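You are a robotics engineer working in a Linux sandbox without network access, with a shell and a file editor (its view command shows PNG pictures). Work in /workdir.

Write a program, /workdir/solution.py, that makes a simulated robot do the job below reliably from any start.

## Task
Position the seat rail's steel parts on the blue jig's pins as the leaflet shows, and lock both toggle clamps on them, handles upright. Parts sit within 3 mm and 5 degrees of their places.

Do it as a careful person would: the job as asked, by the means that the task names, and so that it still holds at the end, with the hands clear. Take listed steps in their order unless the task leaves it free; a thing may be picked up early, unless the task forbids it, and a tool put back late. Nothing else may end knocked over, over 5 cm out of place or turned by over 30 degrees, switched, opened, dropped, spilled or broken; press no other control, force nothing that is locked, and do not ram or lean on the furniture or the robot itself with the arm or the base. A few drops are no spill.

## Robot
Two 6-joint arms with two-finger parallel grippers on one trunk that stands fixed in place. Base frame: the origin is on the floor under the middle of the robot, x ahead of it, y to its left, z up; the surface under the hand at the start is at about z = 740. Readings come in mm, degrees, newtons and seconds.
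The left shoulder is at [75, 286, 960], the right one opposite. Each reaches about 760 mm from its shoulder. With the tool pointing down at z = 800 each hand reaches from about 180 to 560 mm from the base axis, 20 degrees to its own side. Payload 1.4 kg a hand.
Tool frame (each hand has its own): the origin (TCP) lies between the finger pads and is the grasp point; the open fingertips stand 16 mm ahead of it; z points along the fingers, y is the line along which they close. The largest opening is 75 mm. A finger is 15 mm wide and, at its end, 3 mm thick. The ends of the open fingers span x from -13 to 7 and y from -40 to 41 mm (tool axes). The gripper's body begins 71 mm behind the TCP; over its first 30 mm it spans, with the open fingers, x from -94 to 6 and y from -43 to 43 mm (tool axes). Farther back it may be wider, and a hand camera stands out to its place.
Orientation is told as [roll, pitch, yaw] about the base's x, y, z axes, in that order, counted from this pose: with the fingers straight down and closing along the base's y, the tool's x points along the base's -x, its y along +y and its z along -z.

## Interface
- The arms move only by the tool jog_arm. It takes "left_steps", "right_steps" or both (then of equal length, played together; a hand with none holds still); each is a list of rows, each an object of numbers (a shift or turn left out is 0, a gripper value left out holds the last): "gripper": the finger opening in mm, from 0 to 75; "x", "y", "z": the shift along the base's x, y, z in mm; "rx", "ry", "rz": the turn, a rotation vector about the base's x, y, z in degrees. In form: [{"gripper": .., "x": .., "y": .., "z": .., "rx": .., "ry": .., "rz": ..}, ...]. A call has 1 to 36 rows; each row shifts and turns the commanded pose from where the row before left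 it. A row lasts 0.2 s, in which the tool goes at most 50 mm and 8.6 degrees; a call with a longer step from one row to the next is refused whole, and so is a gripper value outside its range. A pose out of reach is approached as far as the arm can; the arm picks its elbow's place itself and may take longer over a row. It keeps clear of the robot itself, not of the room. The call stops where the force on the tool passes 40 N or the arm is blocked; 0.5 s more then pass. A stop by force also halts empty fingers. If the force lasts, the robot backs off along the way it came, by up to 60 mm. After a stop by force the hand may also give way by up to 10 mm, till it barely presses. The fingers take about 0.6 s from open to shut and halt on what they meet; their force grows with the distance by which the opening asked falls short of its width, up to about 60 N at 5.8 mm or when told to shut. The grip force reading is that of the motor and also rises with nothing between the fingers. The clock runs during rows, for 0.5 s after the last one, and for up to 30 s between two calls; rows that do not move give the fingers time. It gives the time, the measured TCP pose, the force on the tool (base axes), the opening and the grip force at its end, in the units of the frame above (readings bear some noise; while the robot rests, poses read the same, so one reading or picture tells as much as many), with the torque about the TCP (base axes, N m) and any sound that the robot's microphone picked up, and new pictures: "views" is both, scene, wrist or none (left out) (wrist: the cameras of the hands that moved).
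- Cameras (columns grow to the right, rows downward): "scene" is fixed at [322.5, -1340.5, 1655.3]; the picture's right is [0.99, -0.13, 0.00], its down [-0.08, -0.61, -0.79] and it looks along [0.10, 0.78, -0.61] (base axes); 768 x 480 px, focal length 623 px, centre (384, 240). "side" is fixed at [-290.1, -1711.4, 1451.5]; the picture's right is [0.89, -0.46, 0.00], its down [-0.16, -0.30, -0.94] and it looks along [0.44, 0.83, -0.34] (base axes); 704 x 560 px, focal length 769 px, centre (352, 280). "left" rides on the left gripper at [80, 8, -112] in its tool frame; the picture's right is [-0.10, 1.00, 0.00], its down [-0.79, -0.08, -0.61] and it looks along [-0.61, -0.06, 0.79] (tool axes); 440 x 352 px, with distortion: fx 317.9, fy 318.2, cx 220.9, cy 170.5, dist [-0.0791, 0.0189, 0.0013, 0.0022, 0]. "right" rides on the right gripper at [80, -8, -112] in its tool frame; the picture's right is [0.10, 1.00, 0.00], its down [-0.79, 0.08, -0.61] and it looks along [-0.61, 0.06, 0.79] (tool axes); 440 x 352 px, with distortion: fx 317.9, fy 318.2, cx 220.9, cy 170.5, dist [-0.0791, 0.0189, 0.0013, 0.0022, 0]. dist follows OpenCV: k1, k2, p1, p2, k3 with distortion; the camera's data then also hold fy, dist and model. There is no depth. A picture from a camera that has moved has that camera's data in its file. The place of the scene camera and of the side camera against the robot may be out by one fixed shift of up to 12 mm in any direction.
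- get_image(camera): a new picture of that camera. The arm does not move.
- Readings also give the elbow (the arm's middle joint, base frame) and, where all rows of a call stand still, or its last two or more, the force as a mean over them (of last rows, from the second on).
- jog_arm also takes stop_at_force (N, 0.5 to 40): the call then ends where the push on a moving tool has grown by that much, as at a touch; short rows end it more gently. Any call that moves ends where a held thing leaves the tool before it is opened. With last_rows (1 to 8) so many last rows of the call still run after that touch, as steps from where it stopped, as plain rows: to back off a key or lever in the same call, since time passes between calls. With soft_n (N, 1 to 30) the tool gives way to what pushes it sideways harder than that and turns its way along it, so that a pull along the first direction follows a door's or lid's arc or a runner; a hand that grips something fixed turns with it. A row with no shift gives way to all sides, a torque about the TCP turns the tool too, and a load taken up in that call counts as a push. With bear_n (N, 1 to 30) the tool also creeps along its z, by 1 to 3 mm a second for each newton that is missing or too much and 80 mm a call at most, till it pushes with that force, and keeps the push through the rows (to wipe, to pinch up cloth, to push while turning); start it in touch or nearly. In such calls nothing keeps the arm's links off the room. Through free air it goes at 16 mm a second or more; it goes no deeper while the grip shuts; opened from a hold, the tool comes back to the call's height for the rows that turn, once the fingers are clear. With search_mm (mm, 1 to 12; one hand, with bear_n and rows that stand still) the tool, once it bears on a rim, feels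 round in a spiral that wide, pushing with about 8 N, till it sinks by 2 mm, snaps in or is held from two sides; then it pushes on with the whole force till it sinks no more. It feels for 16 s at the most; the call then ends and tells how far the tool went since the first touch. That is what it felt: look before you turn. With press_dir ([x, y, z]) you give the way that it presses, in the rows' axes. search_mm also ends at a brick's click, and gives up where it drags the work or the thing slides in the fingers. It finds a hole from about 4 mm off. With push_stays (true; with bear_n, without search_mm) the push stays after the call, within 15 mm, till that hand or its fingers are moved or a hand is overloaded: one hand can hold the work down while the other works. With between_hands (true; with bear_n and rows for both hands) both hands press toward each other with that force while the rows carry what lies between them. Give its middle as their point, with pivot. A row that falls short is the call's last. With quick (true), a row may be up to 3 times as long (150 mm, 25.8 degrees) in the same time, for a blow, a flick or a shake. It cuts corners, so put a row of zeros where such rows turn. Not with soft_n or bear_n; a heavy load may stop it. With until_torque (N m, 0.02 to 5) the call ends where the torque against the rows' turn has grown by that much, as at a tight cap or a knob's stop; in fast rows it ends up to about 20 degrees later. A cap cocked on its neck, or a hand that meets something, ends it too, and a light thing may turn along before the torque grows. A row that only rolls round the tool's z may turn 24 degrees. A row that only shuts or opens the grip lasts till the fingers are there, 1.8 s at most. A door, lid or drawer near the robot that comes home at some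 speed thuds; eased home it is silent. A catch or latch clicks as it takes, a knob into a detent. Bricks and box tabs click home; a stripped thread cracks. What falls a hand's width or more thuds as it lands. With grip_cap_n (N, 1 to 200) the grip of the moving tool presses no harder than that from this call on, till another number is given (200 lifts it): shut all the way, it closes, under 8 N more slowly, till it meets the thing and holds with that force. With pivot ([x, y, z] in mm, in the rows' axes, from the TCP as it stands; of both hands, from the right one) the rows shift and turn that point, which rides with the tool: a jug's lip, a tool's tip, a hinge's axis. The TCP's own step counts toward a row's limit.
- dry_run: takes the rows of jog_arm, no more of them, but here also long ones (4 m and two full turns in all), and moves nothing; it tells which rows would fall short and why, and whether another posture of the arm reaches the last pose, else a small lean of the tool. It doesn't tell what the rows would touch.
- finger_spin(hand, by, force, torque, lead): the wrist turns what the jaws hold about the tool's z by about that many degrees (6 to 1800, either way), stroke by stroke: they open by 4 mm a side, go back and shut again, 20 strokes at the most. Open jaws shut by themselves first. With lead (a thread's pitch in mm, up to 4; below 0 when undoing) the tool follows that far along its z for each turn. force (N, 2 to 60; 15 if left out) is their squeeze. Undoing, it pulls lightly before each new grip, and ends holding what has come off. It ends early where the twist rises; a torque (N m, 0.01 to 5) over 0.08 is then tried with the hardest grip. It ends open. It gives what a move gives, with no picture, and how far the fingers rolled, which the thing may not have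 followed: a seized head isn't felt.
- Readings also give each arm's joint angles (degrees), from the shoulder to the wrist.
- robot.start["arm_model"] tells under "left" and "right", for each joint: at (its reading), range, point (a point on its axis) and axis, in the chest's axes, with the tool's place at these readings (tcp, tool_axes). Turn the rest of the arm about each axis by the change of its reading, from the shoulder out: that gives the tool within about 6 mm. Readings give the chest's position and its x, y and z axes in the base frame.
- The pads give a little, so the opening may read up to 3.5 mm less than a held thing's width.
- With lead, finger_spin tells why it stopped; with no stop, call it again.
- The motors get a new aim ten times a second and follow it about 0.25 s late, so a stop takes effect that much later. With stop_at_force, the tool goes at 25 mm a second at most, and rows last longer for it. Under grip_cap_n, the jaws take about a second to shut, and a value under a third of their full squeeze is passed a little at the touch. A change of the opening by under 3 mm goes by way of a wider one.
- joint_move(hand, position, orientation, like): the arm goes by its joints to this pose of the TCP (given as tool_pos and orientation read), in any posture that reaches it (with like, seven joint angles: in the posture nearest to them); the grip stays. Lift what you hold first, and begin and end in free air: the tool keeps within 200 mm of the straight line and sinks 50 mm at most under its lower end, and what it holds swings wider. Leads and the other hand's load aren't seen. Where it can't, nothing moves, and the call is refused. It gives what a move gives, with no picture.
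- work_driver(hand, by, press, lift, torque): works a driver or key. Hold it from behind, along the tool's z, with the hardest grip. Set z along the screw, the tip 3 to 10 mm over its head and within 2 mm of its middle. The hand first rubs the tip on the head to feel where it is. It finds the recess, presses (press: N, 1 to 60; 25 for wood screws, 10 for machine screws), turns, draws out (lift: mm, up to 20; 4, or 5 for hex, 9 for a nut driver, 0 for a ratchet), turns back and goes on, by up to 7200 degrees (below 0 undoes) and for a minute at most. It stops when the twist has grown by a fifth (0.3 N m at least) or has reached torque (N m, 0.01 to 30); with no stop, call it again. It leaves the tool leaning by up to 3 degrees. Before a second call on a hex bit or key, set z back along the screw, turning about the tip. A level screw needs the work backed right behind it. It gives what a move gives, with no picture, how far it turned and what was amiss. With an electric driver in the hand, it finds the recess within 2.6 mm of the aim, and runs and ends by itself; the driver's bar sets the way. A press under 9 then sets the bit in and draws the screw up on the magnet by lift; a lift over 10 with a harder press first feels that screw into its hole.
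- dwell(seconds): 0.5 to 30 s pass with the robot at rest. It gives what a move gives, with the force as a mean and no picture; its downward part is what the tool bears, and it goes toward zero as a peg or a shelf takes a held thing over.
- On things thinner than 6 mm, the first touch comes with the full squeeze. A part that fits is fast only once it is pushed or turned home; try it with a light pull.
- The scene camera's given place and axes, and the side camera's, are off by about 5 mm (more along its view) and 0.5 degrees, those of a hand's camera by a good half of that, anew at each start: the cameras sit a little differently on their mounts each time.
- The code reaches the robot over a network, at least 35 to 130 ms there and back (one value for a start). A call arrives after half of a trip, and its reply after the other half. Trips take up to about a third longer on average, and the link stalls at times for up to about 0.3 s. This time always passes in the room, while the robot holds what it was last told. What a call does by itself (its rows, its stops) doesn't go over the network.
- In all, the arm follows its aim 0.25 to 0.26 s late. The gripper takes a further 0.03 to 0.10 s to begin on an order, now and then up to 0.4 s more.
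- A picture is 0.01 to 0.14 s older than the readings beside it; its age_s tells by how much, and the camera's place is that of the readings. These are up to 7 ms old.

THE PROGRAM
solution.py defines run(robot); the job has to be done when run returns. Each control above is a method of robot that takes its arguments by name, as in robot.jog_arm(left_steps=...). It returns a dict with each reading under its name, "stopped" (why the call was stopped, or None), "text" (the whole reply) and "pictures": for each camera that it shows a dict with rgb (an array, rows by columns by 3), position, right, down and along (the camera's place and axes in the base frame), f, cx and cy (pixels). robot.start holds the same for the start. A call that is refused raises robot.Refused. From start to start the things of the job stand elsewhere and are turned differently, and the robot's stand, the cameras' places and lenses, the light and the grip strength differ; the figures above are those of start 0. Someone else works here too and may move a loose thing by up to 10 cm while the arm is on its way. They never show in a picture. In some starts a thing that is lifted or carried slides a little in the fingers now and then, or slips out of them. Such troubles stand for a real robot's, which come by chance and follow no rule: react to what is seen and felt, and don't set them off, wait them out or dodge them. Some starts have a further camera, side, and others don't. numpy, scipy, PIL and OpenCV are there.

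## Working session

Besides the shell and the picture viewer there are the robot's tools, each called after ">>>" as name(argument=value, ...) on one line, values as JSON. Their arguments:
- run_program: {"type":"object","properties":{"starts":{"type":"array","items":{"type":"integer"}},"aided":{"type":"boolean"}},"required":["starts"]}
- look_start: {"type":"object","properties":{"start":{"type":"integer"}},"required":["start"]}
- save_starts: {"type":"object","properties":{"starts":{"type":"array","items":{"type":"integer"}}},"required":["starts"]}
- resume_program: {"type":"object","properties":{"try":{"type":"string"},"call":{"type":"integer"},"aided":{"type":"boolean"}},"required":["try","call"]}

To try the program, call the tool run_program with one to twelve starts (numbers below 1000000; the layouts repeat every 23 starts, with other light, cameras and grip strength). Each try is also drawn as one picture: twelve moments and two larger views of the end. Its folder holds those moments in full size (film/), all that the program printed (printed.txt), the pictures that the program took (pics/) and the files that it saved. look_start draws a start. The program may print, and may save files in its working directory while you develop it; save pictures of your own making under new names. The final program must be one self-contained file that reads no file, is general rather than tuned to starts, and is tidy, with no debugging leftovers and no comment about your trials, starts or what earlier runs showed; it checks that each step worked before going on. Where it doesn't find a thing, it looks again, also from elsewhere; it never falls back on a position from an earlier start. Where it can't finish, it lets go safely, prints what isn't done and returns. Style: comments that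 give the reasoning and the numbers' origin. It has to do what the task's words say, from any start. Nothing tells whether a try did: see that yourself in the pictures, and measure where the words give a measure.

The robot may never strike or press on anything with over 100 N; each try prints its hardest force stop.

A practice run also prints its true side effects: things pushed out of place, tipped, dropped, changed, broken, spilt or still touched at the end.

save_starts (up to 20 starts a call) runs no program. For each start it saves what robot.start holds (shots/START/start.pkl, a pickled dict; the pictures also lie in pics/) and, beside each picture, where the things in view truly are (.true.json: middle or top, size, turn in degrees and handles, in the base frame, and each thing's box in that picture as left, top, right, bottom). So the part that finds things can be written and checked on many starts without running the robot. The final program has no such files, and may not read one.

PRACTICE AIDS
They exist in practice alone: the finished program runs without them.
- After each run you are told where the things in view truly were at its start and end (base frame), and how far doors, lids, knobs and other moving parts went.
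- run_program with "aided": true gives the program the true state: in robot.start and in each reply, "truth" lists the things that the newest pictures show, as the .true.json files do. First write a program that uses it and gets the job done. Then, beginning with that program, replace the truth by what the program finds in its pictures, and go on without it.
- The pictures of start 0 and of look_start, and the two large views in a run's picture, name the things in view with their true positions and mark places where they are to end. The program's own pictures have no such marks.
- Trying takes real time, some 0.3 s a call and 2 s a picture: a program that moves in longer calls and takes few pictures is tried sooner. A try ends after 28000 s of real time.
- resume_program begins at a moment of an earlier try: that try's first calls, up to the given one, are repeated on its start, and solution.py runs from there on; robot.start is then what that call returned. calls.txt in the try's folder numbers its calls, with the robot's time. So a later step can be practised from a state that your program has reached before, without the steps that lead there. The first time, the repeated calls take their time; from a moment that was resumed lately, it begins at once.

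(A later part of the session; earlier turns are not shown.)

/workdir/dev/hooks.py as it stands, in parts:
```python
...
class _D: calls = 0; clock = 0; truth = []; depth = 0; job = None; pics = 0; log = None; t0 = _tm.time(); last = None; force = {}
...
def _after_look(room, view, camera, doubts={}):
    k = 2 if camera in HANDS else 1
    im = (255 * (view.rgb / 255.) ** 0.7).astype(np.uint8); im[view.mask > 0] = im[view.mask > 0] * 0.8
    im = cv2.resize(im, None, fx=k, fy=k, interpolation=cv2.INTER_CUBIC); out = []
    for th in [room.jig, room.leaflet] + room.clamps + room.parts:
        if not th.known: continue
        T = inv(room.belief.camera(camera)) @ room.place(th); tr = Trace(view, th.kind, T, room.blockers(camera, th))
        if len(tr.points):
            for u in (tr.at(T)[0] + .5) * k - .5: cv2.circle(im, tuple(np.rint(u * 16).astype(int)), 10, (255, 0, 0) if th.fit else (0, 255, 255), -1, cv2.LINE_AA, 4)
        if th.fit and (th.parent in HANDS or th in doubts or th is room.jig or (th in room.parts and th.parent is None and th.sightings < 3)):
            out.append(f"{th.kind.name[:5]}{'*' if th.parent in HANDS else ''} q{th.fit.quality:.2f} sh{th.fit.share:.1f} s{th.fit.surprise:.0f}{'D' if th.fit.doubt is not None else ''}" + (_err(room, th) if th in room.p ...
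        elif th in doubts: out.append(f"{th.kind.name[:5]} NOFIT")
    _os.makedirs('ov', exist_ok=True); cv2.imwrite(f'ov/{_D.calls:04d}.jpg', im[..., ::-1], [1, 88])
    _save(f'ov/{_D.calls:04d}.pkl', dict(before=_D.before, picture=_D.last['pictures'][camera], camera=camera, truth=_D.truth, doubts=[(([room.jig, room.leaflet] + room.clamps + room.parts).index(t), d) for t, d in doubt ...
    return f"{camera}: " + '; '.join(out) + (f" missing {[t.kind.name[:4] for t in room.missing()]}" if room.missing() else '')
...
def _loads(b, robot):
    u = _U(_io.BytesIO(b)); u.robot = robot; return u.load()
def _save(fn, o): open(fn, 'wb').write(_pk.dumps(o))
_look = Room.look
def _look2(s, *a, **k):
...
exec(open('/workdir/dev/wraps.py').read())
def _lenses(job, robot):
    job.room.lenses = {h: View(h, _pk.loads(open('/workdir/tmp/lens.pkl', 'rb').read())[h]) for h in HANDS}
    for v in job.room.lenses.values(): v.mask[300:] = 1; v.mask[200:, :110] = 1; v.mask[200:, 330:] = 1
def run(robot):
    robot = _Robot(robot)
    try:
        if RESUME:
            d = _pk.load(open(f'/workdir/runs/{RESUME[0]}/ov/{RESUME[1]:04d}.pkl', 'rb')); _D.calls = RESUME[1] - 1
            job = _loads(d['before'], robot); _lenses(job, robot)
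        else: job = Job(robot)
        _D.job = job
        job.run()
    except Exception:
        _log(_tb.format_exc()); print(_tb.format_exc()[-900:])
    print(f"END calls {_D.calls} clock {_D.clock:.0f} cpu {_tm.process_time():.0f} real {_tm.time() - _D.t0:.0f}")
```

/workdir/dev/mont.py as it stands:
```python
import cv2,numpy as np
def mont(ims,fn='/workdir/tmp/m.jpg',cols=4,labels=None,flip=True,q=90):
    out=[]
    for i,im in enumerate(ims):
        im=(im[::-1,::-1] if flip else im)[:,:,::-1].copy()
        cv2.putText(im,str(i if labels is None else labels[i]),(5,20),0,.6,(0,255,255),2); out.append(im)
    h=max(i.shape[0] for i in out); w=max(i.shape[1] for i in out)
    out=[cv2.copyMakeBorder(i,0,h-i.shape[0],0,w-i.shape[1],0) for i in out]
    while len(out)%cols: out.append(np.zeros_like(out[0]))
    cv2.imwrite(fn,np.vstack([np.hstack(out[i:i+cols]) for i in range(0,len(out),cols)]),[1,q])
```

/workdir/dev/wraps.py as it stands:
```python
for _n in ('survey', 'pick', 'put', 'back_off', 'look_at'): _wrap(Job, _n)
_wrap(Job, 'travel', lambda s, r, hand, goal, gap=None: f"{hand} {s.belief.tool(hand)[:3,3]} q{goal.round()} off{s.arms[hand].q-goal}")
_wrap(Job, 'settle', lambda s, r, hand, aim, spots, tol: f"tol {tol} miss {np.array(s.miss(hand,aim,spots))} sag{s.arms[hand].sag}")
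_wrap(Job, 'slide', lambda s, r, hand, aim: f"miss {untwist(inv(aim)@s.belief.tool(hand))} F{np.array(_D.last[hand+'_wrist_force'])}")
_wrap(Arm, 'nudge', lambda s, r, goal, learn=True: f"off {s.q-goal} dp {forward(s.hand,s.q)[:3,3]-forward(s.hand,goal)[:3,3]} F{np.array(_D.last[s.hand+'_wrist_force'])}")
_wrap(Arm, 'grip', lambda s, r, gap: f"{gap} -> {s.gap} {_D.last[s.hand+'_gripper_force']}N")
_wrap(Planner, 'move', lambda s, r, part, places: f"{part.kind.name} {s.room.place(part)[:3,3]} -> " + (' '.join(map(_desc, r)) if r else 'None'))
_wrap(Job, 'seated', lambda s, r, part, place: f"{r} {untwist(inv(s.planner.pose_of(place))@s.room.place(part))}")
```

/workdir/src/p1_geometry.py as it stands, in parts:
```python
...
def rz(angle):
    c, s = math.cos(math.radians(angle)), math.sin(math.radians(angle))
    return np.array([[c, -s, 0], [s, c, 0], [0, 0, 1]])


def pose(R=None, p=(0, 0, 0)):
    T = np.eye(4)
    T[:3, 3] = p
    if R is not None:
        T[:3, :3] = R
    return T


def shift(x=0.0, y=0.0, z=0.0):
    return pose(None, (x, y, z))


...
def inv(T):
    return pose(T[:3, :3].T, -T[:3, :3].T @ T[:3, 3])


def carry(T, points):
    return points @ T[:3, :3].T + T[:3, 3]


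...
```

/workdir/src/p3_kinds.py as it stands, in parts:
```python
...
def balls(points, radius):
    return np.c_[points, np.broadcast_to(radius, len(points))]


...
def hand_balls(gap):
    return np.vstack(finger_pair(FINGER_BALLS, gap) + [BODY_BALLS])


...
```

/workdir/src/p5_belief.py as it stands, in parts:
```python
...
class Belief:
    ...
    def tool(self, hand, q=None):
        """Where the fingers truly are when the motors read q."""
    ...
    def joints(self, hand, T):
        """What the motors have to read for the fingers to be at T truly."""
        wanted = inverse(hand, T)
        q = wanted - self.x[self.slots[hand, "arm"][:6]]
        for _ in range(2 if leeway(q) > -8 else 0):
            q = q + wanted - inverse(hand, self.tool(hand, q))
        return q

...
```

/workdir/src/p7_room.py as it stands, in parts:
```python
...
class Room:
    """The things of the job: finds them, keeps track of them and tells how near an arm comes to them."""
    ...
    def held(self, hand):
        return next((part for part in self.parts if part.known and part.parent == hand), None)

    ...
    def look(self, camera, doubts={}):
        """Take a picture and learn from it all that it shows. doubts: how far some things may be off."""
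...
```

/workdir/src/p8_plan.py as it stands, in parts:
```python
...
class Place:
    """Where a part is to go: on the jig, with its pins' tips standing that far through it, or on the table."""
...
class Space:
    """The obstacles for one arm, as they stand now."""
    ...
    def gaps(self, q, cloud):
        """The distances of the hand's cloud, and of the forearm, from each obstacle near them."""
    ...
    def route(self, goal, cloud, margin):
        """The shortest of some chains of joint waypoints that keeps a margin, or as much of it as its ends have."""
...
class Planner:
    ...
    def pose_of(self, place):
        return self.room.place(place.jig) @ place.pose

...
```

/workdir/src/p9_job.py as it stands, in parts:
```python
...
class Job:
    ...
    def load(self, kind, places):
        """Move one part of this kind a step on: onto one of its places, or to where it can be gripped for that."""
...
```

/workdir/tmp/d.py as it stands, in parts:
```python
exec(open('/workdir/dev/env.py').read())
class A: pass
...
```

View /workdir/tmp/ov.png

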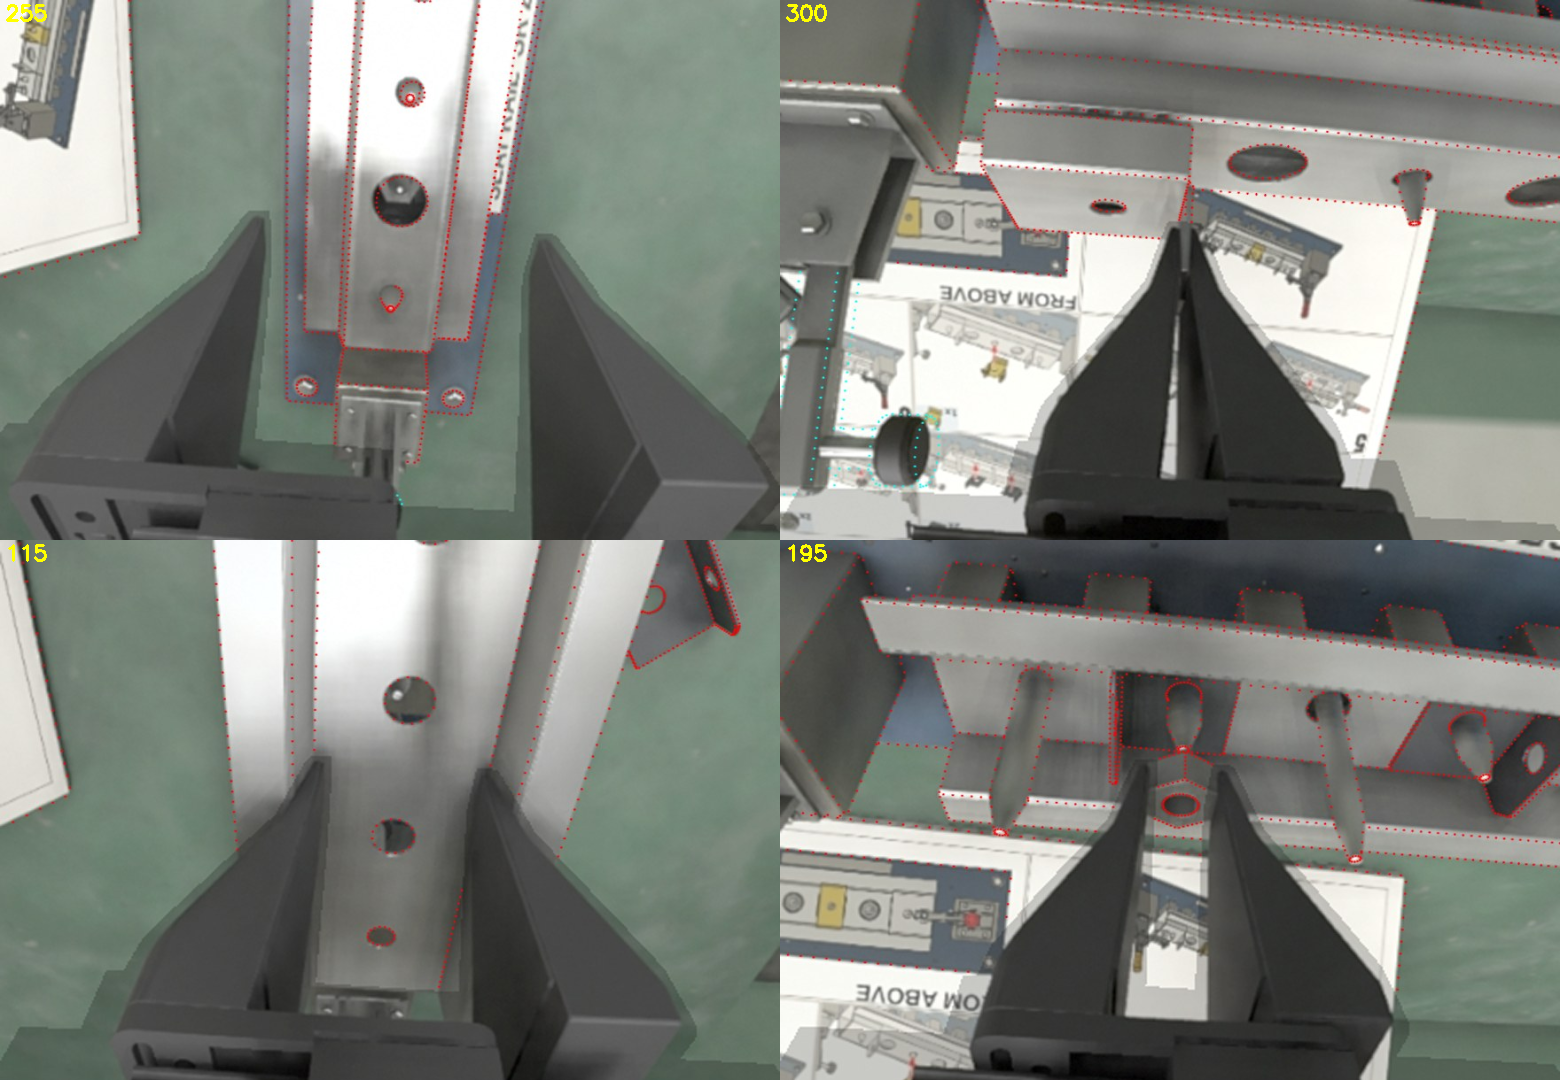

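```bash
cd /workdir; cat > dev/replay.py <<'EOF'
# load the Job as it was before a picture:  job,d = state('011_start3',106)
exec(open('/workdir/dev/env.py').read())
RESUME=None
_h=open('/workdir/dev/hooks.py').read()
exec(_h[:_h.index('_look = Room.look')]); exec(_h[_h.index('def _lenses'):_h.index('def run(robot)')])
class Stub:
    def __init__(s,d): s.d=d
    def get_image(s,camera): return {'pictures':{camera:s.d['picture']}}
def state(run,call):
    d=pickle.load(open(f'/workdir/runs/{run}/ov/{call:04d}.pkl','rb')); r=Stub(d); job=_loads(d['before'],r); _lenses(job,r); _D.truth=d['truth']
    room=job.room; things=[room.jig,room.leaflet]+room.clamps+room.parts; d['doubts']={things[i]:x for i,x in d['doubts']}
    return job,d
EOF
OMP_NUM_THREADS=1 python3 - <<'EOF'
exec(open('/workdir/dev/replay.py').read())
for f in sorted(glob.glob('/workdir/runs/011_start1/ov/*.pkl')):
    d=pickle.load(open(f,'rb')); t=[(t['centre'][:2],t['box']) for t in d['truth'] if t['name']=='seat bracket' and t['centre'][1]>0]
    if t: print(f[-8:-4],d['camera'],t)
job,d=state('011_start3',106); job.room.look('right',d['doubts'])
part=job.room.held('right'); b=job.belief
place=Place(pose(rz(180),(0,0,34)),job.room.jig)
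goal=b.joints('right',shift(z=74)@job.planner.pose_of(place)@inv(inv(b.tool('right'))@job.room.place(part)))
cloud=np.vstack([hand_balls(43),balls(carry(inv(b.tool('right'))@job.room.place(part),part.kind.skin),0)]); print(len(cloud),len(hand_balls(43)))
sp=Space(job.room,'right'); print(sp.gaps(b.q['right'],cloud),sp.gaps(goal,cloud))
import cProfile,pstats
pr=cProfile.Profile(); pr.enable(); r=sp.route(goal,cloud,18); pr.disable(); print(r); pstats.Stats(pr).sort_stats('tottime').print_stats(6)
EOF
```

```text
Traceback (most recent call last):
  File "<stdin>", line 3, in <module>
KeyError: 'box'
```

```bash
cd /workdir; OMP_NUM_THREADS=1 python3 - <<'EOF' 2>&1 | cut -c1-170
exec(open('/workdir/dev/replay.py').read())
for f in sorted(glob.glob('/workdir/runs/011_start1/ov/*.pkl')):
    d=pickle.load(open(f,'rb')); t=[(t['centre'][:2]) for t in d['truth'] if t['name']=='seat bracket']
    if t: print(f[-8:-4],d['camera'][0],[x[1] for x in t],end=' | ')
job,d=state('011_start3',106); job.room.look('right',d['doubts'])
part=job.room.held('right'); b=job.belief
place=Place(pose(rz(180),(0,0,34)),job.room.jig)
goal=b.joints('right',shift(z=74)@job.planner.pose_of(place)@inv(inv(b.tool('right'))@job.room.place(part)))
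cloud=np.vstack([hand_balls(43),balls(carry(inv(b.tool('right'))@job.room.place(part),part.kind.skin),0)]); print(len(cloud),len(hand_balls(43)))
sp=Space(job.room,'right'); print(sp.gaps(b.q['right'],cloud),sp.gaps(goal,cloud))
import cProfile,pstats
pr=cProfile.Profile(); pr.enable(); r=sp.route(goal,cloud,18); pr.disable(); print(r); pstats.Stats(pr).sort_stats('tottime').print_stats(6)
EOF
grep -a "look" runs/011_start1/dev.txt | grep -a seat\ \ q | head -5 | cut -c1-250
```

```text
0003 s [186.0, -505.0] | 0004 s [186.0, -505.0] | 0006 r [186.0, -505.0] | 0008 r [186.0, -505.0] | 0011 l [186.0, -505.0] | 0013 l [186.0, -505.0] | 0015 l [186.0, -505.
[60.  16.3 60.  60.  60.  60.  32.5 60. ] [60.  60.  18.2 60.  30.2 30.8 60.  33.5 34.2 60. ]
None
         8637991 function calls in 33.791 seconds

   Ordered by: internal time
   List reduced from 123 to 6 due to restriction <6>

   ncalls  tottime  percall  cumtime  percall filename:lineno(function)
     7713    4.086    0.001   27.925    0.004 /workdir/src/p8_plan.py:56(gaps)
   398904    3.826    0.000    3.826    0.000 {method 'reduce' of 'numpy.ufunc' objects}
     7713    2.205    0.000    2.205    0.000 {built-in method scipy.spatial._distance_pybind.cdist_euclidean}
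    47451    1.861    0.000    1.861    0.000 /workdir/src/p1_geometry.py:67(carry)
    23137    1.673    0.000    7.479    0.000 /workdir/src/p5_belief.py:69(tool)


[  15     60s]   look left: jig q0.83 sh0.3 s2; chann q0.61 sh1.0 s9 e[ 0.7  1.6 -0.3] -0d tilt0/0; bulkh q0.84 sh0.2 s1 e[0.4 1.2 0.1] -1d tilt0/0; bulkh q0.79 sh1.0 s0 e[-0.5  1.6  0.2] -0d tilt0/0; seat  q0.76 sh1.0 s0 e[-0.3  1.1  0.6] -1d tilt0/
[  17     68s]   look left: jig q0.79 sh0.5 s2; chann q0.65 sh1.0 s2 e[ 0.7  1.7 -0.4] -0d tilt0/0; bulkh q0.76 sh1.0 s1 e[0.5 1.2 0.1] -1d tilt0/0; bulkh q0.83 sh1.0 s0 e[-0.6  1.6  0.2] 0d tilt0/0; nut q0.92 sh1.0 s0 e[ 0.5  1.  -0.2] -1d tilt0/0; 
[  21     80s]   look left: jig q0.79 sh0.5 s1; seat  q0.73 sh0.6 s0 e[-0.7  1.2  0.6] -1d tilt0/0 missing ['seat'] (1 calls, cpu 3.1)
[  25     94s]   look left: jig q0.80 sh0.7 s1; seat  q0.78 sh0.8 s0 e[-0.7  1.1  0.5] -1d tilt0/0 missing ['seat'] (1 calls, cpu 2.4)
[  28    101s]   look side: jig q0.80 sh1.0 s0; panel q0.79 sh1.0 s0 e[-1.2  0.1 -0.3] 0d tilt0/0; seat  q0.75 sh0.8 s1 e[-0.2  1.3  0.4] -1d tilt0/0 missing ['seat'] (1 calls, cpu 1.8)
```

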